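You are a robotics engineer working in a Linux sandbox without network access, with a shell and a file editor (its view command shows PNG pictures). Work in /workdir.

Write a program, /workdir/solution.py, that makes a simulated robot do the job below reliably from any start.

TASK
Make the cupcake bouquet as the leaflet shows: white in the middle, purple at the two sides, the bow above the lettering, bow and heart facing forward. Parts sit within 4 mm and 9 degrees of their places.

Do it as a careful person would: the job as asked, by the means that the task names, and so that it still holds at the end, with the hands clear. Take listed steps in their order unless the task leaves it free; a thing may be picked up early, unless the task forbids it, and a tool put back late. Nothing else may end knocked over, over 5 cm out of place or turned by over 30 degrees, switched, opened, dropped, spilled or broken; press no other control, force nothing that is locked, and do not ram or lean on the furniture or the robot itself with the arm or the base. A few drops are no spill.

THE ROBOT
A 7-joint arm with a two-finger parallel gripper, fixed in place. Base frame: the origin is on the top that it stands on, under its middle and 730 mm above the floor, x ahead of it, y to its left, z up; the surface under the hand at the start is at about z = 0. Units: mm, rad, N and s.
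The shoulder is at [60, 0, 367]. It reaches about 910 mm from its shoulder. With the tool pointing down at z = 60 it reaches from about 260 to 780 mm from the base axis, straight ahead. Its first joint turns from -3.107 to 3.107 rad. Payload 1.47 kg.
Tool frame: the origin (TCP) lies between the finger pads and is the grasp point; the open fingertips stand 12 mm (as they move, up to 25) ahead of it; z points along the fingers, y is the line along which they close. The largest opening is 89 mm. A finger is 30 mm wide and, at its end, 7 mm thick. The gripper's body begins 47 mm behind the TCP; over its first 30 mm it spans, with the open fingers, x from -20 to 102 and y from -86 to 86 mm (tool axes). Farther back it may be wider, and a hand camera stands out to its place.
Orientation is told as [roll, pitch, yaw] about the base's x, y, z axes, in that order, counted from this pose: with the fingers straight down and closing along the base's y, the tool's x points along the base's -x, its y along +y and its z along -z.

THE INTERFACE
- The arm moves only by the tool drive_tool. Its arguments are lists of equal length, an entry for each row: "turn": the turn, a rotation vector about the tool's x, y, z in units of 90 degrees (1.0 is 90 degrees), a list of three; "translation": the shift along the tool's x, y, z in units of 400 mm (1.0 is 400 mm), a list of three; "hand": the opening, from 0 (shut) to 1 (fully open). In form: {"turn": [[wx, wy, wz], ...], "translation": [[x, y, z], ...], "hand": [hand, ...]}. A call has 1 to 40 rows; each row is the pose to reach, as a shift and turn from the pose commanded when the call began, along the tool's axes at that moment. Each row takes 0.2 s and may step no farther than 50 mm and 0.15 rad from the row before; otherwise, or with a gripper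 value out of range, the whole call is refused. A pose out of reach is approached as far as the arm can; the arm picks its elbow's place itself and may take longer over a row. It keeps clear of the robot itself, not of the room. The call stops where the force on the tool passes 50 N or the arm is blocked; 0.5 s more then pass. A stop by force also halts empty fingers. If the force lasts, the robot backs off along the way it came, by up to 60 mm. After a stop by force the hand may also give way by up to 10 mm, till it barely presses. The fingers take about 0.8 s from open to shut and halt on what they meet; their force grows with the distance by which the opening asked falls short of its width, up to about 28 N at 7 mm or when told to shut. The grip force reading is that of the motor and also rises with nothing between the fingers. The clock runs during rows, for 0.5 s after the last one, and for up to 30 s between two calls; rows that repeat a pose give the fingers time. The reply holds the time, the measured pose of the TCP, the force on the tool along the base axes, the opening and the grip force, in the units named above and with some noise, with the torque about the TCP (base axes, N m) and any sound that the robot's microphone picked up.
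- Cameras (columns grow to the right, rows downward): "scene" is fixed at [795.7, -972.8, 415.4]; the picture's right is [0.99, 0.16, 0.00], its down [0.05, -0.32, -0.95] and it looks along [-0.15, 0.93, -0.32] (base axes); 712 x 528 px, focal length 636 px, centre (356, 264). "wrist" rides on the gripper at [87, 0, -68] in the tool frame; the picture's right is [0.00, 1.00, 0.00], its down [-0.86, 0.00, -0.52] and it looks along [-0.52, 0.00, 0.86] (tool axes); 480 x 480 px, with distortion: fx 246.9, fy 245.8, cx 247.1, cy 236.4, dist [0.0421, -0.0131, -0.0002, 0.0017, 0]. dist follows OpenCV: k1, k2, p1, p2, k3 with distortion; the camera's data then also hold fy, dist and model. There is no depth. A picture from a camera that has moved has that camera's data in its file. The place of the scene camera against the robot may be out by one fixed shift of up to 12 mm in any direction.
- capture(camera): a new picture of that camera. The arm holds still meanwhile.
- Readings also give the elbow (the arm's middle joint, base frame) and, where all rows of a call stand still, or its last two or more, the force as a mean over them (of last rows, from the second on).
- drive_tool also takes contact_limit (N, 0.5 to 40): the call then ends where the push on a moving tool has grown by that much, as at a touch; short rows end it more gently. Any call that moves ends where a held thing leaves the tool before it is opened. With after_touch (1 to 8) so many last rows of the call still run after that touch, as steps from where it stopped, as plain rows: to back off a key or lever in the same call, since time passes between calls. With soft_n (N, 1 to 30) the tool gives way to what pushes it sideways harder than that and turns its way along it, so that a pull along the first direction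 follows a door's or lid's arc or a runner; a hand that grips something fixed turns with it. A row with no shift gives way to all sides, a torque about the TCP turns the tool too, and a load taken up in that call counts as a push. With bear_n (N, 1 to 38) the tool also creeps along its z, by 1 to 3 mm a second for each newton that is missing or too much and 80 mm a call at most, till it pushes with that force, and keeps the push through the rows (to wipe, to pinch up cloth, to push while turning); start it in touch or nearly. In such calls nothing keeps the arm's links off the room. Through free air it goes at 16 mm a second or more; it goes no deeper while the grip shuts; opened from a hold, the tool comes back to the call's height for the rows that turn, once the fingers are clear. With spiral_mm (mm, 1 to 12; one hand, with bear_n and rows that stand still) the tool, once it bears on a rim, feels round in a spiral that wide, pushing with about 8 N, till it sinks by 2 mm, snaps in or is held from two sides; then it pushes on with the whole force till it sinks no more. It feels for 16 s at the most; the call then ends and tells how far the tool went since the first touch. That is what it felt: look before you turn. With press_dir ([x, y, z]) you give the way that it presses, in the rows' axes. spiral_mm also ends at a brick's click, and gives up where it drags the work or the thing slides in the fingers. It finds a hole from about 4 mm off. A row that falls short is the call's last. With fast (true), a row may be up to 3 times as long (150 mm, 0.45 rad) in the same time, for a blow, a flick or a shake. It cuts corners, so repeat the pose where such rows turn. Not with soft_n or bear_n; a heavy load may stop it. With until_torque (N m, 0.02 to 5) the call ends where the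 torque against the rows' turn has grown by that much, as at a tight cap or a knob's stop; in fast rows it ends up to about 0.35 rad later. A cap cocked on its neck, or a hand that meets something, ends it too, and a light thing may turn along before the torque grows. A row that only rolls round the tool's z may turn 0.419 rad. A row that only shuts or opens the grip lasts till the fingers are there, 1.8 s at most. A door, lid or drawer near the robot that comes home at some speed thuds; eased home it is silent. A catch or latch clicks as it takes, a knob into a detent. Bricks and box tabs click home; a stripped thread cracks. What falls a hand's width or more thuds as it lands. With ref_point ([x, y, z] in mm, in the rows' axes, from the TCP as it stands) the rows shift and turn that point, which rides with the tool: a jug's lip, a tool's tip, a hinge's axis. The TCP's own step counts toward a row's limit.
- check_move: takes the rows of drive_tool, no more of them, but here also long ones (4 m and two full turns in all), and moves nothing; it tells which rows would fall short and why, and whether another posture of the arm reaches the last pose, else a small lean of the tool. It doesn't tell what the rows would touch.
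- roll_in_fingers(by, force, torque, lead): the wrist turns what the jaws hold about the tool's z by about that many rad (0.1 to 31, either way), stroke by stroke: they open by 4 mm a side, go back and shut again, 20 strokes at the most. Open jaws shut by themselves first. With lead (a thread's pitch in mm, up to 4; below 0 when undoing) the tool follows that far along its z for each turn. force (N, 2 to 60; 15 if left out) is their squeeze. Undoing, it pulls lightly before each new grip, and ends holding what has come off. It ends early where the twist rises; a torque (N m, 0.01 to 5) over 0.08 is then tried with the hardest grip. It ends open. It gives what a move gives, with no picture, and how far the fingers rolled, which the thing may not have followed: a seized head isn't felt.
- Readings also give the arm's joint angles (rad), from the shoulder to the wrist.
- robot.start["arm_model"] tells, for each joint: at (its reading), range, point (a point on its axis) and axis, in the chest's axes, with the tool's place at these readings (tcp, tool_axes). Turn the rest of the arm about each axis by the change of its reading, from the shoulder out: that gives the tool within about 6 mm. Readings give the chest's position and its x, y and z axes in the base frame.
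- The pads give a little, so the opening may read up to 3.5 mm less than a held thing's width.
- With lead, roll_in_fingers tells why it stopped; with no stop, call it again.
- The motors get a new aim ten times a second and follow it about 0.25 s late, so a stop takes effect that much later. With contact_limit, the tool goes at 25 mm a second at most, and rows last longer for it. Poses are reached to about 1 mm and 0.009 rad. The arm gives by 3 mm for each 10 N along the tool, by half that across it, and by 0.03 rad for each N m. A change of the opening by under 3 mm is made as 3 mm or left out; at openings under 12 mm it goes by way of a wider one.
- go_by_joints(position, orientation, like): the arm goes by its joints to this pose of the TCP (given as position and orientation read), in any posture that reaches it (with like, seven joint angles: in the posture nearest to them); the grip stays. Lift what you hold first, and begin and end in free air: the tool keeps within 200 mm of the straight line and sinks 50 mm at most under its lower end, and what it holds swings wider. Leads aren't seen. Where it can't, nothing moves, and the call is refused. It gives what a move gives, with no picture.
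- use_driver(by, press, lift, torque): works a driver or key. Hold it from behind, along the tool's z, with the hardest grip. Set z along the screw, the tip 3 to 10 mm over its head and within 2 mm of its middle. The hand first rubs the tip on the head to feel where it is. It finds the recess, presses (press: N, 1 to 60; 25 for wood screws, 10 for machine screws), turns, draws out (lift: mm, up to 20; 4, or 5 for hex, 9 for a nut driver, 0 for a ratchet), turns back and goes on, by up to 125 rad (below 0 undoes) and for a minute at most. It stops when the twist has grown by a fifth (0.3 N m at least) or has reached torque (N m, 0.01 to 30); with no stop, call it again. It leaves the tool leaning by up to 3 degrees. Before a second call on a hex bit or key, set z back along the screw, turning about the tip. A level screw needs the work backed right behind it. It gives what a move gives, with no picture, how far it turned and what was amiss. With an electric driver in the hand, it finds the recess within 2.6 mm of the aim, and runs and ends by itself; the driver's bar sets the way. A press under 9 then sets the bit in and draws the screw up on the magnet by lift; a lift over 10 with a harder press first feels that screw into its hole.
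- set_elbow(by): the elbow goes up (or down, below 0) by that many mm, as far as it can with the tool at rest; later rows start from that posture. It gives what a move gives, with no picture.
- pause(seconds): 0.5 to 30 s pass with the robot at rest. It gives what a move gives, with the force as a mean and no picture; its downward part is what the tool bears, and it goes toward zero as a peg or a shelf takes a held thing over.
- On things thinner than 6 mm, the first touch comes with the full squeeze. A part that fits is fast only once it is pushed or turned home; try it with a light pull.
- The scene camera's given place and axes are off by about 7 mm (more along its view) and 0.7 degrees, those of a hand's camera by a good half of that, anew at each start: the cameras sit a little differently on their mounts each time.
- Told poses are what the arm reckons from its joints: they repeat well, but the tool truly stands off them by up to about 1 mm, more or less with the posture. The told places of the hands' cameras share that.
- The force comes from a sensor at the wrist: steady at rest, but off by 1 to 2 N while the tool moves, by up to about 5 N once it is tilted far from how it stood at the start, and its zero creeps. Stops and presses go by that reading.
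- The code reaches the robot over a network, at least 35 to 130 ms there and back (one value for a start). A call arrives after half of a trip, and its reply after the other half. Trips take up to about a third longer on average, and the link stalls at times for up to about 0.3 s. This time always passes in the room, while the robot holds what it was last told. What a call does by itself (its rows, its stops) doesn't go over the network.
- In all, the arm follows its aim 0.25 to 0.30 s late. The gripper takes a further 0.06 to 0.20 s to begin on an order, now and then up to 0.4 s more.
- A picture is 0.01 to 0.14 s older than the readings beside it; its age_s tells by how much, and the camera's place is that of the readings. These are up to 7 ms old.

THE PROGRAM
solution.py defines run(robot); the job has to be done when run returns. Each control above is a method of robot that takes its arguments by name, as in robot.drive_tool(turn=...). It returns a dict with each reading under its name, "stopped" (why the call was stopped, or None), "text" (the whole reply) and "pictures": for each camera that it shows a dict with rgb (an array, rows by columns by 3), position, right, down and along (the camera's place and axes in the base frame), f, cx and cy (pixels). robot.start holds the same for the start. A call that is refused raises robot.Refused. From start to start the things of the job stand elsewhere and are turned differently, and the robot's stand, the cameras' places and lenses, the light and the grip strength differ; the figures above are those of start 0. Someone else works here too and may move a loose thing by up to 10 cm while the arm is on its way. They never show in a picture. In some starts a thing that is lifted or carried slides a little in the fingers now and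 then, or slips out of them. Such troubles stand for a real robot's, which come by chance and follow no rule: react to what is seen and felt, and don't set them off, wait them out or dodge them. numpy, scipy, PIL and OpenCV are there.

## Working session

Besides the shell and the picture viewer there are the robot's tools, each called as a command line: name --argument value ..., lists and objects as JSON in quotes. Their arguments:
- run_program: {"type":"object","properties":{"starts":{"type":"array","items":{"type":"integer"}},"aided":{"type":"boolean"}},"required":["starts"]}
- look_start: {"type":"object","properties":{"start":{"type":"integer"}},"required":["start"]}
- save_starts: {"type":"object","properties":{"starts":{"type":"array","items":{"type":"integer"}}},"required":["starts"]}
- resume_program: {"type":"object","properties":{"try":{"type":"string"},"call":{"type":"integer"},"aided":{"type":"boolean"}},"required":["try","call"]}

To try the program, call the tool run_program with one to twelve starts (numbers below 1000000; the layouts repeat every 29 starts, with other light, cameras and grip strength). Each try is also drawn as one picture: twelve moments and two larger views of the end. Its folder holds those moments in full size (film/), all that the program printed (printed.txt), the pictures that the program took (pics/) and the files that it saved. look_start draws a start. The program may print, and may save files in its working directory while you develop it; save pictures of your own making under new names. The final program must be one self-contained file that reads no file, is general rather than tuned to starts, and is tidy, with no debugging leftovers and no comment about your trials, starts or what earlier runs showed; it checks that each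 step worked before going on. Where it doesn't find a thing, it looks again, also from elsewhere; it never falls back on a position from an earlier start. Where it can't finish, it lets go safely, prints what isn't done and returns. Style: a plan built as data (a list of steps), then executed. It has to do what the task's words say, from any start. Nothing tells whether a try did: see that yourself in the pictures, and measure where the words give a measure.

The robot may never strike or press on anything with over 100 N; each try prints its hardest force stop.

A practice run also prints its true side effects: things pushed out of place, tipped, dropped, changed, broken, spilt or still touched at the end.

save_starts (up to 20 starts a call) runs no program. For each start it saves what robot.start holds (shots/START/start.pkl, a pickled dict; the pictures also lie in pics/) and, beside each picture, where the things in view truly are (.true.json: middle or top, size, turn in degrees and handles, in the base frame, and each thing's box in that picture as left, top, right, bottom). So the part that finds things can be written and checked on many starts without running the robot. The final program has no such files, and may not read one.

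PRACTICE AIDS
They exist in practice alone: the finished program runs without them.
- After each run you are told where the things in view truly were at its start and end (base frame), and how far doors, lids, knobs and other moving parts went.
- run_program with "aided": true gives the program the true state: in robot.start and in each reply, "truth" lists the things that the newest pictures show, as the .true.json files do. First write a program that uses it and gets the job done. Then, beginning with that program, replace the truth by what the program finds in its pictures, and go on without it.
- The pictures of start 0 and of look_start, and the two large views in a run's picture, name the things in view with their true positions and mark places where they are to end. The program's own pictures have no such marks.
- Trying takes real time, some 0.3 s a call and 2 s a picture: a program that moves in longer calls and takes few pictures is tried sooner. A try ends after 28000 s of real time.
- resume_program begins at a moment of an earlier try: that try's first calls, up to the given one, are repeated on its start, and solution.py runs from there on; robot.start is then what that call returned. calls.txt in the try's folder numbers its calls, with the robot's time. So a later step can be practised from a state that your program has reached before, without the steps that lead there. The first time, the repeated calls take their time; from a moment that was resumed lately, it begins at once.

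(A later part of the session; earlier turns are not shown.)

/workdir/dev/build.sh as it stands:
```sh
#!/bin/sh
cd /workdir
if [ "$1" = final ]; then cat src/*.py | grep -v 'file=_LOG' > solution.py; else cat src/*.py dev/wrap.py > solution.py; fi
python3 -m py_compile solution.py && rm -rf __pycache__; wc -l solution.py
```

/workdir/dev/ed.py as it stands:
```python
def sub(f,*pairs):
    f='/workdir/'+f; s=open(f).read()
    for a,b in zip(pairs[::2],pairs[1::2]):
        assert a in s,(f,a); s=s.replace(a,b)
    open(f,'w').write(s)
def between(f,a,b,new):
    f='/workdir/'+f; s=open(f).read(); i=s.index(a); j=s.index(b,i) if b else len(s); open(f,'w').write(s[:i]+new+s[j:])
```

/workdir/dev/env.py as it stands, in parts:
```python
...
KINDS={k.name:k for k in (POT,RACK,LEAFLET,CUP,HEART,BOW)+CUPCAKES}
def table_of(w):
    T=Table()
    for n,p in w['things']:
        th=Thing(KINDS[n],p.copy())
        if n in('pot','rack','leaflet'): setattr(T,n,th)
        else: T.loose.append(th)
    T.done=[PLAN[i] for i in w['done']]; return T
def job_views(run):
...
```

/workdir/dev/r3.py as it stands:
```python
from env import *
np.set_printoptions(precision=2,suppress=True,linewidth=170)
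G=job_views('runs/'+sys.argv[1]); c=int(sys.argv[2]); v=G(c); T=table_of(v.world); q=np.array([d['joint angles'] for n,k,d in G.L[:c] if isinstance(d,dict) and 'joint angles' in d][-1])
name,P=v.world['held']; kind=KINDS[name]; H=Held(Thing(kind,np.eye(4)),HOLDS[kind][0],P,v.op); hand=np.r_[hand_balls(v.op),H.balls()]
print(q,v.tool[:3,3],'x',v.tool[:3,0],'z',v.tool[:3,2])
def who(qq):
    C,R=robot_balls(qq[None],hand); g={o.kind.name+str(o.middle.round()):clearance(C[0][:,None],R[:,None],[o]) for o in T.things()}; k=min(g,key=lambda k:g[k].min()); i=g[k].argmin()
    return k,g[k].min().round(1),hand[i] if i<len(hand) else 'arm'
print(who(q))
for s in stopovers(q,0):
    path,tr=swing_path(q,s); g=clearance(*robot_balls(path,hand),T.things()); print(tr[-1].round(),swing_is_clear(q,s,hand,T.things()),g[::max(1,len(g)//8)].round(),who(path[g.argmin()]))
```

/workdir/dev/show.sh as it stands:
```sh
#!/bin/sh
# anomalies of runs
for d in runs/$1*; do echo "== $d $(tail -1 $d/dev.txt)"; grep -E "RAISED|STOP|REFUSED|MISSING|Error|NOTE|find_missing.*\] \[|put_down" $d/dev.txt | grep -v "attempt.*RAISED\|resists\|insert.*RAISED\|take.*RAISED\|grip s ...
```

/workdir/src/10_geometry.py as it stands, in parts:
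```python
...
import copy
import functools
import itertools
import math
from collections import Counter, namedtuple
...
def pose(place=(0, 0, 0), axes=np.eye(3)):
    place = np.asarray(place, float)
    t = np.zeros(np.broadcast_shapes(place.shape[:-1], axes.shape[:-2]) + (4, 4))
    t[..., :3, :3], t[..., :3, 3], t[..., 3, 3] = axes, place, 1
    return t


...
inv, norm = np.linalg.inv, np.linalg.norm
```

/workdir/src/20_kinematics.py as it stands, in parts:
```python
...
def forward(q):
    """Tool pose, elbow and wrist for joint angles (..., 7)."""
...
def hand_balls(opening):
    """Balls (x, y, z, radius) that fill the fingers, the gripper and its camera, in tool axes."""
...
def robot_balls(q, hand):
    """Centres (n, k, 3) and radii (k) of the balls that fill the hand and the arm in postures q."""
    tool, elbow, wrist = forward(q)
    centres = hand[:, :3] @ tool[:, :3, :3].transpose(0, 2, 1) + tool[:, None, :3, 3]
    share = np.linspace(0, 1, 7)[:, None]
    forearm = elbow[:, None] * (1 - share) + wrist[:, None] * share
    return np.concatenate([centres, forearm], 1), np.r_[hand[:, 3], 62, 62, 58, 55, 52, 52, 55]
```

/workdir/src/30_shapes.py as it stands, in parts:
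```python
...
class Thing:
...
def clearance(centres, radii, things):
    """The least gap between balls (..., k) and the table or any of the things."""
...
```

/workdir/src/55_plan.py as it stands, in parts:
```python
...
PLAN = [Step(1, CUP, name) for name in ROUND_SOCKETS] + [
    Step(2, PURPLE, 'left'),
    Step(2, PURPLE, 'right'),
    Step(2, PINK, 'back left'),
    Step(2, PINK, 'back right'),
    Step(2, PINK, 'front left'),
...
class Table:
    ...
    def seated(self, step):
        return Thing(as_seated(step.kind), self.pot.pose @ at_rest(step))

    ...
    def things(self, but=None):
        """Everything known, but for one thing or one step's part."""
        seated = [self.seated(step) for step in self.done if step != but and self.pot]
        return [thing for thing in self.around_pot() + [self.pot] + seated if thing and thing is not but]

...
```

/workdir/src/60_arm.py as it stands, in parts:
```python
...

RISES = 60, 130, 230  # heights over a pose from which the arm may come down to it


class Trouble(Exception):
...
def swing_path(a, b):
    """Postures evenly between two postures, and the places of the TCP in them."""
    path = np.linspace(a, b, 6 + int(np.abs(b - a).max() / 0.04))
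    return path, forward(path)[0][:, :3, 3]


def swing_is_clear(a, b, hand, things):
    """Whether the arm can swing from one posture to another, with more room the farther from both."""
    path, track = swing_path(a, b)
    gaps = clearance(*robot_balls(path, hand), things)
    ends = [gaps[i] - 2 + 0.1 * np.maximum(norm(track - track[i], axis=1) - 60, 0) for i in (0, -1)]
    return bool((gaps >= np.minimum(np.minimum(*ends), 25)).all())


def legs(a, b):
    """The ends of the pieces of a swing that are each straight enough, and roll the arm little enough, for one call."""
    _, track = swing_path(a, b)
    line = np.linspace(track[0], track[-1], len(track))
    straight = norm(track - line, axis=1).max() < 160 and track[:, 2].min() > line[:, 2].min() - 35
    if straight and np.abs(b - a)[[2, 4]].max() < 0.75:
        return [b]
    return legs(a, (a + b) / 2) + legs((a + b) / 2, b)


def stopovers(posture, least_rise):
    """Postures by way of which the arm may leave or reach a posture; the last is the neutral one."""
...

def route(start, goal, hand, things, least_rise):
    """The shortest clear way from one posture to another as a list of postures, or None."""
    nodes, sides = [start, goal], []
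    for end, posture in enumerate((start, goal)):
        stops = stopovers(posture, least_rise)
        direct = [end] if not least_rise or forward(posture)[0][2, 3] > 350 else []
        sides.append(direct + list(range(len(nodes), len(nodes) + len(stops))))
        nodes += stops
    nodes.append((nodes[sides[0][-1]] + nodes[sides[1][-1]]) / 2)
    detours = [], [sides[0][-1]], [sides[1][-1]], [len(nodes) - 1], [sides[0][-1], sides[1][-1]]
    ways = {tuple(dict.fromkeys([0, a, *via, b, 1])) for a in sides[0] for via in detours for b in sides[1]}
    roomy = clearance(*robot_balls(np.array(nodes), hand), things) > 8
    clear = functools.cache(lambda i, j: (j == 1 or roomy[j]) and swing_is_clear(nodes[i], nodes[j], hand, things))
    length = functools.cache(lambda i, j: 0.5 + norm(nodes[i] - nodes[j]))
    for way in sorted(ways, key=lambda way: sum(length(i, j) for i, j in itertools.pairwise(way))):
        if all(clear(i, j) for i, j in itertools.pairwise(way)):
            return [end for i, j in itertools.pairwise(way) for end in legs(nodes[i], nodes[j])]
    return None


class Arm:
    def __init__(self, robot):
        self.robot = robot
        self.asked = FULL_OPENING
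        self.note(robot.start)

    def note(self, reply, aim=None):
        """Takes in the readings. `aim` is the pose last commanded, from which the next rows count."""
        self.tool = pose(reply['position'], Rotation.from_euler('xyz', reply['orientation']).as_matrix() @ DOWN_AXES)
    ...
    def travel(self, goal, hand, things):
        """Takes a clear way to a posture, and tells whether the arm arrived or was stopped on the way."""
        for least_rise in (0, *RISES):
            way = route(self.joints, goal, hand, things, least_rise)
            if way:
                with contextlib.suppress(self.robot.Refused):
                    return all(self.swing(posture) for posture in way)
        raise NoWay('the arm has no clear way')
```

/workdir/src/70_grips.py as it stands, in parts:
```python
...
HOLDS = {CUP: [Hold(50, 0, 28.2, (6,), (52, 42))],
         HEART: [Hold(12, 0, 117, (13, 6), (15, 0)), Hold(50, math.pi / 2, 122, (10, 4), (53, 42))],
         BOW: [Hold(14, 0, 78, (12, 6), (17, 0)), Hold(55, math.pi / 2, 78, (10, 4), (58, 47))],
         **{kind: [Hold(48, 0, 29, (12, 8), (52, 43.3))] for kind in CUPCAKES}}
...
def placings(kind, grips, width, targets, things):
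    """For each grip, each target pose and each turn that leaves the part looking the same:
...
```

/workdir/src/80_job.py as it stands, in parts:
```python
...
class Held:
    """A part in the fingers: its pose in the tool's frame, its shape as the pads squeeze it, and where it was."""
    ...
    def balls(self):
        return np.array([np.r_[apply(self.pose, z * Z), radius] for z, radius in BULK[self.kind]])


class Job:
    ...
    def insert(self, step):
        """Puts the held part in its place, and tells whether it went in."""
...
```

```bash
cd /workdir && cat src/40_vision.py src/50_search.py
```

```text
# ---------------------------------------------------------------- pictures

COLOURS = {  # hue and its spread in degrees, then the saturations from which it counts at all and in full
    'green': (138, 30, 0.12, 0.3), 'olive': (90, 22, 0.18, 0.3), 'leaf': (120, 45, 0.14, 0.26),
    'pink': (335, 20, 0.12, 0.3), 'red': (357, 13, 0.4, 0.58), 'purple': (272, 27, 0.12, 0.28),
    'wood': (35, 15, 0.28, 0.45), 'golden': (44, 24, 0.25, 0.62)}


def likeness(rgb, colour):
    """How well white-balanced pixels match a named colour, from 0 to 1."""
    pixels = np.ascontiguousarray(rgb, np.float32).reshape(1, -1, 3)
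    hue, saturation, value = cv2.cvtColor(pixels, cv2.COLOR_RGB2HSV)[0].T.reshape((3,) + rgb.shape[:-1])
    if colour == 'white':
        return np.clip((0.33 - saturation) / 0.12, 0, 1) * np.clip((value - 55) / 30, 0, 1)
    if colour == 'black':
        return np.clip((0.4 - saturation) / 0.12, 0, 1) * np.clip((130 - value) / 70, 0, 1)
    centre, spread, low, high = COLOURS[colour]
    off = np.abs((hue - centre + 180) % 360 - 180)
    return (np.clip((spread - off) / 10 + 0.5, 0, 1) * np.clip((saturation - low) / (high - low), 0, 1)
            * np.clip(saturation * value / 5 - 1, 0, 1))


def camera_pose(picture):
    axes = np.c_[picture['right'], picture['down'], picture['along']]
    return pose(picture['position'], Rotation.from_matrix(axes).as_matrix())


class Lens:
    """What holds for all pictures of the wrist camera: its mount, its colour cast and its errors."""

    def __init__(self, picture, mount):
        self.mount = mount
        self.focal = np.array([picture['f'], picture['fy']])
        self.centre = np.array([picture['cx'], picture['cy']])
        self.distortion = picture['dist']
        self.error = np.r_[np.zeros(6), -0.003, -0.5, -0.5]  # shift, turn, focal length, centre
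        self.doubt = np.diag([3, 3, 4, 0.007, 0.007, 0.007, 0.003, 0.7, 0.7])
        pixels = cv2.blur(picture['rgb'].astype(np.float32), (5, 5))[:280].reshape(-1, 3) + 1
        tints = (pixels / pixels.mean(1, keepdims=True))[(pixels.max(1) < 250) & (pixels.min(1) > 0.7 * pixels.max(1))]
        shared = [(np.abs(tints[::20] - tint).max(1) < 0.02).sum() for tint in tints[::500]]
        self.cast = np.median(tints[np.abs(tints - tints[::500][np.argmax(shared)]).max(1) < 0.04], 0)  # the grey table

    def project(self, camera, points, error=None):
        """Pixels of points, far off the picture for those that are out of sight."""
        error = self.error if error is None else error
        axes = camera[:3, :3] @ cv2.Rodrigues(error[3:6])[0]
        local = (points - apply(camera, error[:3])) @ axes
        depth = np.maximum(local[..., 2], np.hypot(local[..., 0], local[..., 1]) / 8 + 1e-6)
        x, y = local[..., 0] / depth, local[..., 1] / depth
        k1, k2, p1, p2, k3 = self.distortion
        r = np.minimum(x * x + y * y, 2.2)
        gain = 1 + r * (k1 + r * (k2 + r * k3))
        bent = np.stack([x * gain + 2 * p1 * x * y + p2 * (r + 2 * x * x),
                         y * gain + 2 * p2 * x * y + p1 * (r + 2 * y * y)], -1)
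        return bent * self.focal * (1 + error[6]) + self.centre + error[7:9]


def gripper_shapes(opening):
    """Convex pieces, in tool axes, of what the wrist camera sees of the gripper."""
    half, tip = opening / 2, fingertip(opening)
    end = block((-15, 15), (half, half + 8), [tip])
    root = block((-15, 15), (half, half + 12), [tip - 40])
    joint = block((-16, 16), (half, half + 24), (tip - 38, tip - 62))
    knuckle = block((-16, 16), (half + 20, half + 46), (tip - 72, tip - 95))
    side = [np.r_[end, root], np.r_[joint, knuckle], np.r_[joint, block((-16, 16), (8, 30), [-50])]]
    return side + [points * (1, -1, 1) for points in side] + [block((-24, 26), (-75, 75), (-46, -68))]


def sample(image, pixels, smooth=True):
    grid = pixels.astype(np.float32).reshape(len(pixels), -1, 2)
    found = cv2.remap(image, grid, None, cv2.INTER_LINEAR if smooth else cv2.INTER_NEAREST)
    return found.reshape(pixels.shape[:-1] + image.shape[2:])


class View:
    """One picture of the wrist camera; given the opening, the gripper is masked out."""

    def __init__(self, picture, lens, opening=None):
        self.lens, self.camera = lens, camera_pose(picture)
        self.eye = self.camera[:3, 3]
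        self.tool = self.camera @ inv(lens.mount)
        self.rgb = cv2.GaussianBlur(picture['rgb'].astype(np.float32), (0, 0), 0.6) / lens.cast
        free = np.ones(self.rgb.shape[:2], np.uint8)
        for points in gripper_shapes(opening) if opening is not None else ():
            self.paint(free, apply(self.tool, points), 0)
        self.free = cv2.erode(free, np.ones((3, 3)), borderValue=0)

    def project(self, points, error=None):
        return self.lens.project(self.camera, points, error)

    def paint(self, canvas, points, value):
        """Paints as much of a convex piece as lies before the camera."""
        depth = (points - self.eye) @ self.camera[:3, 2] - 5
        front, back = depth > 0, depth <= 0
        share = depth[front, None] / (depth[front, None] - depth[back])
        cuts = points[front, None] + (points[back] - points[front, None]) * share[..., None]
        if front.any():
            pixels = self.project(np.r_[points[front], cuts.reshape(-1, 3)])
            cv2.fillConvexPoly(canvas, cv2.convexHull(np.round(pixels * 16).astype(np.int32)), value, shift=4)

    def shows(self, point):
        return bool(sample(self.free, self.project(point[None]), smooth=False)[0])

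    def without(self, things):
        """The same view with these things masked out."""
        view = copy.copy(self)
        view.free = self.free.copy()
        for thing in things:
            for part in thing.kind.parts:
                self.paint(view.free, apply(thing.pose, part.points), 0)
        view.free = cv2.erode(view.free, np.ones((5, 5)))
        return view

    def layers(self, thing, others):
        """Which part each pixel shows: 0 if unknown, 1 for the background, 2 + i for part i of the thing."""
        sight = thing.middle - self.eye
        stack = []
        for other in [thing] + others:
            line = other.middle - self.eye
            if angle_between(sight, line) > 1.3 * (thing.kind.radius / norm(sight) + other.kind.radius / norm(line)):
                continue
            rank = 0
            for i, part in enumerate(other.kind.parts):
                centre = apply(other.pose, part.centre)
                if part.facing is None:
                    rank = centre[2] - 0.3 * norm(centre - self.eye) + part.layer
                elif unit(self.eye - centre) @ other.pose[:3, :3] @ part.facing < 0.1 + 2.5 / part.radius:
                    continue
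                stack.append((rank, 2 + i if other is thing else 0, apply(other.pose, part.points)))
        canvas, begun = np.ones_like(self.free), False
        for _, label, points in sorted(stack, key=lambda entry: entry[0]):
            begun = begun or label > 0
            if begun:
                self.paint(canvas, points, label)
        return canvas * self.free


# ---------------------------------------------------------------- fitting shapes to pictures

Edges = namedtuple('Edges', 'view points normals pixels found')


def outline(view, thing, part):
    """Points along a part's outline, in the thing's frame, with their outward directions in the picture."""
    pixels = view.project(apply(thing.pose, part.points))
    ring = cv2.convexHull(pixels.astype(np.float32), returnPoints=False)[:, 0]
    after = np.roll(ring, -1)
    sides = pixels[after] - pixels[ring]
    ends = np.r_[0, np.cumsum(norm(sides, axis=1) + 1e-9)]
    count = int(np.clip(ends[-1] / 3, 14, 70))
    side, share = np.divmod(np.interp((np.arange(count) + 0.5) / count * ends[-1], ends, np.arange(len(ends))), 1)
    side, share = side.astype(int), share[:, None]
    points = part.points[ring[side]] * (1 - share) + part.points[after[side]] * share
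    return points, unit(sides[side, ::-1] * (1, -1))


def edge_strength(profiles, colour):
    """How much each place on colour profiles, running outward in half pixels, looks like a part's edge."""
    slope = profiles[:, 5:-3] - profiles[:, 3:-5]
    if colour == 'hollow':
        return np.maximum(slope[..., 1], 0) * likeness(profiles[:, 6:-2], 'green') * 2
    match, contrast = likeness(profiles, colour), norm(slope, axis=2)
    if colour in COLOURS:
        tint = np.cos(COLOURS[colour][0] * DEG - around(3))
        contrast = np.maximum(0.3 * contrast - slope @ tint, 0.2 * contrast)
    return contrast * np.maximum(match[:, :-8] - match[:, 8:] * (0.85 if colour == 'white' else 1), 0)


def find_edges(view, thing, others, reach):
    """Seeks the visible outline of a thing up to `reach` mm from where its pose puts it."""
    canvas = view.layers(thing, others)
    colours = np.array(['unknown', 'background'] + [str(part.colour) for part in thing.kind.parts])
    span = max(2.0, reach * view.lens.focal[0] / norm(thing.middle - view.eye))
    steps = np.arange(-round(2 * span) - 4, round(2 * span) + 5) / 2
    rows = [(np.zeros((0, 3)), np.zeros((0, 2)), np.zeros((0, 2)), np.zeros(0, bool))]
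    for i, part in enumerate(thing.kind.parts):
        if not part.traced:
            continue
        points, normals = outline(view, thing, part)
        pixels = view.project(apply(thing.pose, points))
        inside, outside = (sample(canvas, pixels + normals * s, smooth=False) for s in (-1.0, 2.5))
        own = (inside == 2 + i) | ((inside == 3 + i) & (colours[inside] == 'hollow'))
        seen = own & (outside > 0) & (colours[outside] != part.colour) & (colours[outside] != 'hollow')
        if part.colour == 'hollow':
            seen &= outside > 1  # a rim thinner than this is not resolved
        if not seen.any():
            continue
        points, normals, pixels = points[seen], normals[seen], pixels[seen]
        strength = edge_strength(sample(view.rgb, pixels[:, None] + normals[:, None] * steps[:, None]), part.colour)
        before, peak, after = strength[:, :-2], strength[:, 1:-1], strength[:, 2:]
        worth = np.sqrt(peak) * (peak >= before) * (peak >= after) * (peak > 1.5) / (1 + (steps[5:-5] / span) ** 2)
        best = np.arange(len(points)), worth.argmax(1)
        offset = steps[5:-5][best[1]] + (after - before)[best] / np.maximum(4 * (2 * peak - before - after)[best], 1e-3)
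        found = worth[best] > 0
        rows.append((points, normals, pixels + normals * (offset * found)[:, None], found))
    return Edges(view, *(np.concatenate(column) for column in zip(*rows)))


def misses(edges, at, error=None):
    """How many pixels the edges that were found lie off the outline of a thing at the given pose."""
    return np.concatenate([((e.view.project(apply(at, e.points), error) - e.pixels) * e.normals).sum(1)[e.found]
                           for e in edges] + [np.zeros(0)])


def fit(thing, views, others, spread, reach, frame=None, calibrate=False):
    """The thing, moved so that its outlines lie on the edges in the views.

    `spread` tells how far it may be off, as a shift and a turn in its own axes or those of `frame`.
    With `calibrate`, the errors of the lens are estimated along with it.
    """
    if not views:
        return thing
    lens = views[0].lens
    pivot = pose(thing.kind.middle, np.eye(3) if frame is None else (inv(thing.pose) @ frame)[:3, :3])
    state, error = np.zeros(15 if calibrate else 6), lens.error
    certainty = np.eye(len(state))

    def placed(x):
        return thing.pose @ pivot @ twist(x[:6] * spread) @ inv(pivot)

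    def residuals(x):
        return misses(edges, placed(x), error + lens.doubt @ x[6:] if calibrate else None)

    for _ in range(14):
        edges = [find_edges(view, Thing(thing.kind, placed(state)), others, reach) for view in views]
        miss = residuals(state)
        if len(miss) < 8:
            break
        slopes = np.stack([(residuals(state + 0.01 * step) - miss) * 100 for step in np.eye(len(state))], 1)
        change, left = np.zeros(len(state)), miss
        for _ in range(5):
            noise = max(0.4, 0.15 * reach, 1.5 * np.median(np.abs(left)))
            weighted = slopes.T / (4 * (noise ** 2 + left ** 2))
            certainty = weighted @ slopes + np.eye(len(state))
            change = -np.linalg.solve(certainty, weighted @ miss + state)
            left = miss + slopes @ change
        state = state + change
        if calibrate:
            lens.error = error + lens.doubt @ state[6:]
        moved = np.abs(left - miss).mean()
        if moved < 0.05 and reach < 2:
            break
        reach *= 0.85 if moved > 1 else 0.5
    if calibrate:
        lens.doubt = lens.doubt @ np.linalg.cholesky(inv(certainty)[6:, 6:])
    return Thing(thing.kind, placed(state))


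def coverage(thing, views, others):
    """From 0 to 1, how well a thing's visible surface shows each of its colours, and that surface in mm2."""
    matched, area = Counter(), Counter()
    for view in views:
        pixel = (norm(thing.middle - view.eye) / view.lens.focal[0]) ** 2
        canvas = view.layers(thing, others)
        inner = np.flatnonzero(cv2.erode(canvas, np.ones((3, 3))) > 1)
        labels, pixels = canvas.ravel()[inner], view.rgb.reshape(-1, 3)[inner]
        for label in np.unique(labels):
            colour = thing.kind.parts[label - 2].colour
            if colour:
                colour = colour.replace('hollow', 'green')
                match = likeness(pixels[labels == label], colour)
                matched[colour] += match.sum() * pixel
                area[colour] += len(match) * pixel
    if not area:
        return 0, 0
    shares = [(matched[colour] + 1) / (area[colour] + 5) for colour in area]
    return np.exp(np.average(np.log(shares), weights=np.sqrt(list(area.values())))), sum(area.values())


def support(thing, views, others):
    """The share of a thing's visible outline that lies on edges in the views."""
    hits = sought = 0
    for view in views:
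        edges = find_edges(view, thing, others, 2)
        tolerance = 0.8 * max(1, view.lens.focal[0] / norm(thing.middle - view.eye))
        hits += np.exp(-0.5 * (misses([edges], thing.pose) / tolerance) ** 2).sum()
        sought += len(edges.found)
    return hits / (sought + 3)


def evidence(thing, views, others):
    """From 0 to 1, how well the views bear out that the thing is there."""
    return support(thing, views, others) * coverage(thing, views, others)[0]


def lens_from_fingers(pictures, mount):
    """A lens corrected so that the fully open fingers show where they really are."""
    trials = []
    for picture in pictures:
        lens = Lens(pictures[0], mount)
        view = View(picture, lens)
        fingers = fit(Thing(FINGERS, view.tool), [view], [], (0.2, 0.2, 0.3, 0.003, 0.003, 0.003), 12, calibrate=True)
        trials.append((support(fingers, [view], []), lens))
    return max(trials, key=lambda trial: trial[0])[1]


# ---------------------------------------------------------------- finding things on the table

CELL = 5.0
GRID = np.stack(np.meshgrid(np.arange(-500, 1060, CELL), np.arange(-1060, 860, CELL)), -1)

DRAWINGS = [(-132, 187, 1), (5, 192, 0.7), (138, 190, 0.6), (-134, 48, 0.35), (3, 57, 1), (138, 72, 1)]  # x, y, darkness
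Pattern = namedtuple('Pattern', 'colour size places')
PATTERNS = {  # the patches of colour by which each kind shows up from above
    POT: [Pattern('leaf', 150, [(0, 0, 85)])],
    LEAFLET: [Pattern('leaf', 70, [apply(SHEET, (x, y, 0)) for x, y, darkness in DRAWINGS if darkness > 0.65])],
    RACK: [Pattern('wood', 110, [(x, y, 8) for x in (-135, -45, 45, 135) for y in (-35, 35)])],
    HEART: [Pattern('red', 35, [(0, 0, z)]) for z in (128, 10)],
    BOW: [Pattern('pink', 35, [(0, 0, z)]) for z in (88, 10)],
    PINK: [Pattern('pink', 50, [(0, 0, 36)])],
    PURPLE: [Pattern('purple', 50, [(0, 0, 36)])],
    WHITE: [Pattern('golden', 60, [(0, 0, 12)]), Pattern('white', 50, [(0, 0, 42)])],
    CUP: [Pattern('green', 50, [(0, 0, 28)])]}

RESTS = {  # the ways a part may stand or lie, the usual ones first: tilt in degrees, height of its middle
    CUP: [(0, 33), (45, 27), (90, 27), (135, 25), (180, 9)],
    HEART: [(0, 128), (90, 8)],
    BOW: [(0, 86), (90, 8)],
    **{kind: [(0, 30), (104, 24), (150, 21)] for kind in CUPCAKES}}
FLOORS = {CUP: (0, 10), HEART: (8, 8), BOW: (8, 8), **{kind: (0, 4) for kind in CUPCAKES}}  # on table, tray or rack

LOOSE = np.array([8, 8, 8, 0.25, 0.25, 0.25])
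UPRIGHT = np.array([3, 3, 2, 0.004, 0.004, 0.05])
FLAT = np.array([15, 15, 0.5, 0.002, 0.002, 0.2])
SURE, LIKELY, FAINT = 0.6, 0.35, 0.24  # scores of evidence


def consensus(views, colour, height):
    """For each cell of the grid, the share of the views that show the colour at this height."""
    coarse = cv2.resize(GRID, None, fx=0.25, fy=0.25, interpolation=cv2.INTER_AREA)
    points = np.dstack([coarse, np.full(coarse.shape[:2], height)])
    total, count = np.zeros((2,) + GRID.shape[:2], np.float32)
    for view in views:
        pixels = cv2.resize(view.project(points), GRID.shape[1::-1])
        seen = sample(view.free, pixels, smooth=False) > 0
        if seen.any():
            total[seen] += likeness(sample(view.rgb, pixels)[seen], colour)
            count += seen
    return total / np.maximum(count, 2)


def candidates(kind, views, known, count, floor=0):
    """Poses where the views hint at a thing of this kind, on the table or on a higher floor; the strongest first."""
    for colour, size, places in PATTERNS[kind]:
        under = POT if floor else None if colour == 'golden' else RACK
        rest = [view.without([thing for thing in known if thing.kind is not under]) for view in views]
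        disc = cv2.getStructuringElement(cv2.MORPH_ELLIPSE, (2 * round(size / CELL) + 1,) * 2)
        patches = {}
        for z in {round(place[2], -1) for place in places}:
            smooth = cv2.GaussianBlur(consensus(rest, colour, floor + z), (0, 0), size / CELL / 4)
            patches[z] = cv2.morphologyEx(smooth, cv2.MORPH_TOPHAT, disc)
        best, yaws = np.zeros((2,) + GRID.shape[:2], np.float32)
        for yaw in around(72 if len(places) > 1 else 1):
            shifts = -np.round(np.array(places) @ about(2, yaw).T / CELL).astype(int)
            score = np.mean([np.roll(patches[round(p[2], -1)], s[:2], (1, 0)) for p, s in zip(places, shifts)], 0)
            yaws[score > best] = yaw
            best = np.maximum(best, score)
        peaks = (best == cv2.dilate(best, np.ones((7, 7)))) & (best > 0.02) & (norm(GRID - SHOULDER[:2], axis=2) < 1000)
        for i in np.argsort(-best[peaks])[:count]:
            yield pose(np.r_[GRID[peaks][i], 0], about(2, yaws[peaks][i]))


def best_fit(starts, views, others, spread, reach, frame=None):
    fits = [fit(start, views, others, spread, reach, frame) for start in starts]
    return max(((thing, evidence(thing, views, others)) for thing in fits), key=lambda pair: pair[1])


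def lowest(thing):
    return min(apply(thing.pose, part.points)[:, 2].min() for part in thing.kind.parts)


def resting(kind, middle, yaw, tilt):
    return Thing(kind, pose(middle, about(2, yaw) @ about(0, tilt * DEG)) @ pose(-kind.middle))


def settle(kind, place, views, others, floor=0):
    """The way a part stands or lies near a place that suits the views best, with its score."""
    best = None, 0
    for tilt, height in RESTS[kind]:
        middle = np.r_[place[:2], floor + height]
        seeing = sorted((view for view in views if view.shows(middle)), key=lambda view: norm(view.eye - middle))[:4]
        if kind in PICKS:
            starts = [resting(kind, middle, yaw, tilt) for yaw in around(16)[:16 if tilt else 8]]
        elif tilt % 180:
            starts = [resting(kind, middle, yaw, tilt) for yaw in around(8)]
        else:
            starts = [resting(kind, middle + shift, 0, tilt) for shift in [0, *lathe((10, 0), sides=6)]]
        colours = np.array([coverage(start, seeing, others)[0] for start in starts])
        for i in np.argsort(-colours)[:4]:
            if colours[i] > 0.25 and best[1] < SURE + (0.15 if tilt else 0):
                thing = fit(starts[i], seeing, others, LOOSE, 10)
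                odd = np.interp(thing.tilt / DEG, (10, 30, 80, 130), (0, 0.03, 0.03, 0.15))
                score = evidence(thing, seeing, others) - odd
                if -6 < lowest(thing) - floor < 30 and score > best[1]:
                    best = thing, score
        if best[1] > SURE:
            break
    return best


def orient_pot(pot, views, others):
    """Fits a pot of unknown yaw. Its round sockets repeat every 60 degrees, so all six turns are compared."""
    pot, _ = best_fit([Thing(pot.kind, pot.pose @ turn(2, yaw)) for yaw in around(24)[:4]], views, others, FLAT, 12)
    turned = [Thing(pot.kind, pot.pose @ turn(2, yaw)) for yaw in around(6)]
    return best_fit([max(turned, key=lambda thing: evidence(thing, views, others))], views, others, FLAT, 4)


def leaflet_misfit(at, views):
    """How the darkness over the sheet differs from that of its drawings: from 0 for a match to 1 for none."""
    x, y = np.meshgrid(np.arange(-200, 201, 8.0), np.arange(8, 260, 8.0))
    drawn = sum(darkness * (np.hypot((x - cx) / 45, (y - cy) / 40) < 1) for cx, cy, darkness in DRAWINGS)
    points = apply(at @ SHEET, np.dstack([x, y, 0 * x]))
    agreement, weight = 0, 0.3
    for view in views:
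        pixels = view.project(points)
        seen = sample(view.free, pixels, smooth=False) > 0
        if seen.mean() > 0.3 and unit(view.eye - points.mean((0, 1))) @ (at @ SHEET)[:3, 2] > 0.2:
            share = seen.mean() - 0.3
            agreement += share * np.corrcoef(drawn[seen], -sample(view.rgb, pixels).min(2)[seen] + 1e-3 * x[seen])[0, 1]
            weight += share
    return 1 - agreement / weight


def find_leaflet(views, known):
    def placed(at, x):
        return at @ pose((x[0], x[1], 0), about(2, x[2] / 200))

    best = None, 0.65
    for at in candidates(LEAFLET, views, known, 6):
        result = minimize(lambda x: leaflet_misfit(placed(at, x), views), np.zeros(3), method='Nelder-Mead',
                          options=dict(initial_simplex=np.r_[np.eye(3) * 25, np.zeros((1, 3))] - 6, xatol=1, fatol=0.01))
        if result.fun < best[1]:
            best = Thing(LEAFLET, placed(at, result.x)), result.fun
    return best[0]


def find_fixture(kind, views, known, shape=None):
    """The pot or the rack, or None."""
    best = None, FAINT if kind is POT else LIKELY
    for at in candidates(kind, views, known, 3):
        start = Thing(shape or kind, at)
        seeing = [view for view in views if view.shows(start.middle)]
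        if seeing:
            found = orient_pot(start, seeing, known) if kind is POT else best_fit([start], seeing, known, FLAT, 40)
            best = max(best, found, key=lambda pair: pair[1])
        if best[1] > SURE:
            break
    return best[0]


def find_parts(kind, count, views, known):
    """Up to `count` loose parts of a kind."""
    sure, likely = [], []
    for at in candidates(kind, views, known, count + 5) if count else ():
        if len(sure) < count and all(norm((at[:3, 3] - thing.middle)[:2]) > 25 for thing in sure):
            thing, score = settle(kind, at[:3, 3], views, known + sure)
            if score > LIKELY and all(norm(thing.middle - other.middle) > 25 for other in sure):
                sure.append(thing) if score > SURE else likely.append((score, thing))
    for _, thing in sorted(likely, key=lambda pair: -pair[0]):
        if len(sure) < count and all(norm(thing.middle - other.middle) > 25 for other in sure):
            sure.append(thing)
    return sure
```

```bash
cd /workdir && python3 dev/r3.py 036_start21 267; nproc
```

```text
[-0.67 -0.02 -0.19  2.91  0.76  0.38  0.75] [ 239.68 -187.1    96.23] x [-0.67 -0.69 -0.26] z [ 0.18  0.18 -0.97]
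('stem cup[ 318. -186.  109.]', np.float64(22.8), array([ -8.  , -28.75,  -7.62,   7.5 ]))
[ 239. -186.  156.] False [23. 19. 16. 14. 13. 11. 11. 12. 15. 18. 18. 17. 18. 18.] ('stem cup[ 318. -186.  109.]', np.float64(10.5), array([-11.5 , -25.75,  19.88,   3.8 ]))
[ 259. -208.  156.] False [23. 18. 14. 12.  9.  6.  6.  6.  7.  7.  9. 12. 16.] ('stem cup[ 318. -186.  109.]', np.float64(5.6), array([-11.5 , -25.75,  19.88,   3.8 ]))
[ 239. -186.  226.] False [23. 10.  3.  3.  7. 18. 32. 37. 40. 28.] ('stem cup[ 318. -186.  109.]', np.float64(2.7), array([ 4.46,  0.  , 29.69, 23.  ]))
[ 283. -233.  226.] False [23.  8. -3. -7.  2. 18. 34. 45. 45.] ('stem cup[ 318. -186.  109.]', np.float64(-7.1), array([ 4.46,  0.  , 29.69, 23.  ]))
[ 239. -186.  326.] False [23. -1. -8. 12. 36. 45. 45. 28. 10. -5.] ('stem cup[ 318. -186.  109.]', np.float64(-8.0), array([ 4.46,  0.  , 29.69, 23.  ]))
[ 317. -268.  326.] False [ 23.  -4. -13.   8.  22.  43.  45.  45.  45.] ('stem cup[ 318. -186.  109.]', np.float64(-14.1), array([ 4.46,  0.  , 29.69, 23.  ]))
[ 487. -416.  633.] False [23.  2. 20. 45. 45. 45. 45. 45. 45. 45.] ('stem cup[ 318. -186.  109.]', np.float64(2.4), array([ 0.83,  0.  , 16.16, 26.  ]))
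[ 351. -303.  440.] False [ 23. -12. -14.  -3.  14.  45.  45.  45.  45.  45.  45.] ('stem cup[ 318. -186.  109.]', np.float64(-20.3), array([ 4.46,  0.  , 29.69, 23.  ]))
2
```

```bash
cd /workdir && python3 - <<'E'
import sys; sys.path.insert(0,'dev')
from ed import *
sub('src/10_geometry.py','import functools\n','import functools\nimport heapq\n')
between('src/60_arm.py','def swing_is_clear','def legs','''def swing_is_clear(a, b, hand, things, room):
    """Whether the arm can swing from one posture to another, with up to this much room the farther from both."""
    path, track = swing_path(a, b)
    gaps = clearance(*robot_balls(path, hand), things)
    ends = [gaps[i] - 2 + 0.1 * np.maximum(norm(track - track[i], axis=1) - 60, 0) for i in (0, -1)]
    return bool((gaps >= np.minimum(np.minimum(*ends), room)).all())


''')
between('src/60_arm.py','def route','class Arm','''def route(start, goal, hand, things, least_rise, room):
    """The shortest clear way from one posture to another as a list of postures, or None."""
    leaving, reaching = stopovers(start, least_rise), stopovers(goal, least_rise)
    nodes = np.array([start, *leaving, (leaving[-1] + reaching[-1]) / 2, *reaching, goal])
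    lengths = 0.5 + norm(nodes - nodes[:, None], axis=2) - 0.5 * np.eye(len(nodes))
    allowed = np.tile(np.r_[clearance(*robot_balls(nodes[:-1], hand), things) > 8, True], (len(nodes), 1))
    if least_rise and forward(start)[0][2, 3] < 350:
        allowed[0, len(leaving) + 1:] = False
    if least_rise and forward(goal)[0][2, 3] < 350:
        allowed[:-len(reaching) - 1, -1] = False
    queue, reached = [(0, 0, [0])], set()
    while queue:
        _, length, way = heapq.heappop(queue)
        last = way[-1]
        if last in reached or last and not swing_is_clear(*nodes[way[-2:]], hand, things, room):
            continue
        if last == len(nodes) - 1:
            return [end for a, b in itertools.pairwise(nodes[way]) for end in legs(a, b)]
        reached.add(last)
        for i in np.flatnonzero(allowed[last]):
            heapq.heappush(queue, (length + lengths[last, i] + lengths[i, -1], length + lengths[last, i], way + [i]))
    return None


''')
sub('src/60_arm.py','''        for least_rise in (0, *RISES):
            way = route(self.joints, goal, hand, things, least_rise)
''','''        for room, least_rise in itertools.product(ROOMS, (0, *RISES)):
            way = route(self.joints, goal, hand, things, least_rise, room)
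''','''RISES = 60, 130, 230  # heights over a pose from which the arm may come down to it
''','''RISES = 60, 130, 230  # heights over a pose from which the arm may come down to it
ROOMS = 25, 6  # how far a swinging arm keeps off things if it can, and at least
''')
E
cat > dev/r4.py <<'E'
from env import *
np.set_printoptions(precision=2,suppress=True,linewidth=170)
G=job_views('runs/'+sys.argv[1]); c=int(sys.argv[2]); v=G(c); T=table_of(v.world); q=np.array([d['joint angles'] for n,k,d in G.L[:c] if isinstance(d,dict) and 'joint angles' in d][-1])
name,P=v.world['held']; kind=KINDS[name]; H=Held(Thing(kind,np.eye(4)),HOLDS[kind][0],P,v.op); hand=np.r_[hand_balls(v.op),H.balls()]
step=[s for s in PLAN if s not in T.done and s.kind is kind][0]
ends,(costs,),(hovers,)=placings(kind,inv(P)[None],48,T.seated(step).pose[None],T.things())
goal=hovers[costs.argmin()]
for room,lr in itertools.product(ROOMS,(0,*RISES)):
    t=time.time(); w=route(q,goal,hand,T.things(),lr,room); print(room,lr,round(time.time()-t,2),None if w is None else forward(np.array(w))[0][:,:3,3].round().tolist())
E
python3 dev/r4.py 036_start21 267; cat dev/w2.py dev/w3.py dev/w6.py dev/w1.py
```

```text
25 0 0.07 None
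25 60 0.03 None
25 130 0.02 None
25 230 0.01 None
6 0 0.07 [[239.0, -186.0, 156.0], [283.0, -233.0, 226.0], [479.0, -87.0, 205.0]]
6 60 0.03 [[239.0, -186.0, 156.0], [479.0, -87.0, 265.0], [479.0, -87.0, 205.0]]
6 130 0.02 None
6 230 0.01 None
from env import *
W=pickle.load(open('v/worlds.pkl','rb')); eye=np.array([87,0,-68.])
for s in (eval(sys.argv[1]) if len(sys.argv)>1 else sorted(W)):
    T=table_of(W[s]); out=[]; t0=time.time(); q=postures([neutral(0)])[0]
    for step in PLAN:
        tg=T.seated(step).pose[None]; U=list(useful_grips(step.kind,tg,T.things()))
        G=[(best_grip(t,U,eye,T.things(but=t),[]),t) for t in T.loose if t.kind is step.kind]
        ok=[p for p in G if p[0]]
        if not ok: out.append(f'FAIL {step.kind.name} U{len(U)} {[t.middle.round() for g,t in G]}'); [T.forget(t) for g,t in G[:1]]; T.done.append(step); continue
        g,t=min(ok,key=lambda p:p[0].cost); r1=route(q,g.posture,hand_balls(g.opening),T.things(),0); T.forget(t)
        ends,(c,),(h,)=placings(step.kind,g.tool[None],g.hold.width,tg,T.things()); c=c+.15*norm(h-g.posture,axis=1); i=np.nanargmin(c); q=h[i]
        up=postures([pose(Z*LIFT)@t.pose@g.tool],near=g.posture)[0]
        r2=route(up,q,np.r_[hand_balls(g.hold.width),[np.r_[apply(inv(g.tool),z*Z),r] for z,r in BULK[t.kind]]],T.things(),0); T.done.append(step)
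        out.append(f"{g.cost:.0f}{'e' if g.hold.turn else ''}{'t' if g.opening-g.hold.width<10 else ''}:{math.asin(np.clip(g.tool[2,0],-1,1))/DEG:.0f}"+(''.join('X' if r is None else "'"*(len(r)-1) for r in (r1,r2))))
    print(s,' '.join(out).replace(':-0',':0').replace(':0',''),round(time.time()-t0),flush=True)
from env import *
W=pickle.load(open('v/worlds.pkl','rb')); eye=np.array([87,0,-68.])
for s in sorted(W):
    T=table_of(W[s])
    for step in PLAN:
        U=list(useful_grips(step.kind,T.seated(step).pose[None],T.things()))
        G=[p for t in T.loose if t.kind is step.kind and (p:=(best_grip(t,U,eye,T.things(but=t),[]),t))[0]]
        if G:
            g,t=min(G,key=lambda p:(norm((p[1].middle-T.pot.middle)[:2])>160,p[0].cost)); T.forget(t)
            l=lifts(t,t.pose@g.tool,hand_balls(g.hold.width),T.things())
            if len(l)>1: print(s,t.kind.name,t.middle.round(),round(g.cost),np.round(l).tolist())
        else: print(s,'no',step.kind.name)
        T.done.append(step)
from env import *
from multiprocessing import Pool
W=pickle.load(open('v/worlds.pkl','rb')); eye=np.array([87,0,-68.])
def work(s):
    out=[]
    for order in (PLAN[7:14],PLAN[13:14]+PLAN[7:13]):
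        T=table_of(W[s]); T.done=PLAN[:7]; T.loose=[t for t in T.loose if t.kind is not CUP]; c={}
        for step in order:
            U=list(useful_grips(step.kind,T.seated(step).pose[None],T.things()))
            G=[p for t in T.loose if t.kind is step.kind and (p:=(best_grip(t,U,eye,T.things(but=t),[]),t))[0]]
            if G: g,t=min(G,key=lambda p:p[0].cost); T.forget(t)
            c[step]=round(g.cost) if G else 99; T.done=T.done+[step]
        out.append([c[s] for s in PLAN[7:14]])
    return s,out
with Pool(2) as p:
    for r in p.map(work,sorted(W)): print(*r)
from env import *
W=pickle.load(open('v/worlds.pkl','rb'))
for run in sorted(glob.glob('runs/0[3-9][0-9]*')):
    if int(run[5:8])<34: continue
    L=pickle.load(open(run+'/log.pkl','rb')); w=[d['world'] for n,k,d in L if isinstance(d,dict) and d.get('world') and 'execute' in d['tag']]
    if w: W[int(run.split('start')[1])%29]=w[0]
pickle.dump(W,open('v/worlds.pkl','wb')); print(sorted(W))
```

```bash
cd /workdir && python3 - <<'E'
import sys; sys.path.insert(0,'dev')
from ed import *
sub('src/60_arm.py','def route(start, goal, hand, things, least_rise, room):','def route(start, goal, hand, things, least_rise):',
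'''    queue, reached = [(0, 0, [0])], set()
    while queue:
        _, length, way = heapq.heappop(queue)
''','''    queue, reached = [(0, 0, [0], 0)], set()
    while queue:
        _, cost, way, room = heapq.heappop(queue)
''','''        for i in np.flatnonzero(allowed[last]):
            heapq.heappush(queue, (length + lengths[last, i] + lengths[i, -1], length + lengths[last, i], way + [i]))
''','''        for i, (room, toll) in itertools.product(np.flatnonzero(allowed[last]), TOLLS.items()):
            so_far = cost + toll * lengths[last, i]
            heapq.heappush(queue, (so_far + lengths[i, -1], so_far, way + [i], room))
''','''        for room, least_rise in itertools.product(ROOMS, (0, *RISES)):
            way = route(self.joints, goal, hand, things, least_rise, room)
''','''        for least_rise in (0, *RISES):
            way = route(self.joints, goal, hand, things, least_rise)
''','''ROOMS = 25, 6  # how far a swinging arm keeps off things if it can, and at least
''','''TOLLS = {25: 1, 6: 12}  # how dear a swing is that keeps so far off things
''')
sub('dev/r4.py','for room,lr in itertools.product(ROOMS,(0,*RISES)):','for room,lr in itertools.product([0],(0,*RISES)):','lr,room)','lr)')
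E
python3 dev/r4.py 036_start21 267; python3 dev/w1.py; (python3 dev/w2.py "range(0,29,2)" > v/a.txt 2>&1 &  python3 dev/w2.py "range(1,29,2)" > v/b.txt 2>&1; wait); cat v/a.txt v/b.txt
```

```text
0 0 0.09 [[239.0, -186.0, 156.0], [283.0, -233.0, 226.0], [479.0, -87.0, 205.0]]
0 60 0.05 [[239.0, -186.0, 156.0], [459.0, -99.0, 438.0], [479.0, -87.0, 205.0]]
0 130 0.03 None
0 230 0.02 None
[0, 1, 2, 3, 4, 8, 9, 10, 11, 12, 13, 14, 15, 16, 17, 18, 19, 20, 21, 22, 23, 25, 28]
0 2' 2:-15' 3:-15 4:-30' 4:-15'' 5:15'' 6:-30'' 5''' 4' 4' 4'' 6:-15' FAIL pink cupcake U1 [array([ 794., -422.,   29.])] 4' 1' 2:-15' 12
2 2 2 3:-15 2:-15' 2:-15' 4:30'' 5:30' 6:-15 7:-15'' 6:-15'' 6:-15'' 7:-15' 7:-15'' 7:-15'' 5:45'' 3:30'' 11
4 2:-15' 2 2 2:15'' 2:-15' 5:-45'' 3'' 6:-15'' 9:-15' 5:-15'' 6:-15'' 8:-15'' 12:-30'' 12:-30''' 1:15' 4:15 13
Traceback (most recent call last):
  File "/workdir/dev/w2.py", line 4, in <module>
    T=table_of(W[s]); out=[]; t0=time.time(); q=postures([neutral(0)])[0]
               ~^^^
KeyError: 6
1 2 2 2 3:-15 5:-30'' 2:-15' 3:-15'' 6:-15' 5' 5:-15'' 6:-15'' 10:-30' 11:-30' 7:-15' 1:15' 3'' 13
3 2:-15' 2 2 2 2 3:-15'' 3:15'' 5:-15' 6:-15'' 6:-15' 8:-15'' 9:-15''' 11:-30''' 8:-15'' 2:30'' 2:-15'' 14
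Traceback (most recent call last):
  File "/workdir/dev/w2.py", line 4, in <module>
    T=table_of(W[s]); out=[]; t0=time.time(); q=postures([neutral(0)])[0]
               ~^^^
KeyError: 5
```

```bash
cd /workdir && dev/build.sh && dev/show.sh 036_start22 220 30
```

```text
1882 solution.py
== runs/036_start22 real 1177 cpu 66 calls 515 pics 156
   MISSING ['purple cupcake']
103 STOP insert/lower_into/slide stopped in row 14: TOUCH None [-0.6, -0.4, 0.8]
122 REFUSED insert/hover_over/go_to_work/go/travel/<genexpr>/swing it found no way there; nothing moved [236. -47. 185.] [-0.56 -0.34 -0.04  2.84  0.31  1.15  2.68]
129 STOP insert/lower_into/slide stopped in row 14: TOUCH None [-0.2, -0.4, 0.6]
c218 p69 put_down [] -> None (0.6s)
c308 p99 put_down [] -> None (0.6s)
325 REFUSED insert/hover_over/go_to_work/go/travel/<genexpr>/swing it found no way there; nothing moved [308. 273. 113.] [ 0.95  0.32  0.25  2.49  1.92 -0.36 -1.94]
c329 p103 locate_seat [pink cupcake@back left [V]] RAISED Lost('the pot is not where it was')
331 REFUSED execute/recover/inspect_pot/views_of/go/travel/<genexpr>/swing it found no way there; nothing moved [438. 374. 286.] [ 0.59  0.02  0.29  2.36  1.48  0.11 -2.12]
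344 REFUSED insert/hover_over/go_to_work/go/travel/<genexpr>/swing it found no way there; nothing moved [390.  92. 260.] [ 1.06 -0.58 -0.52  2.81  2.   -0.34 -0.73]
   lift NOTE [20.  0. 42.]
```

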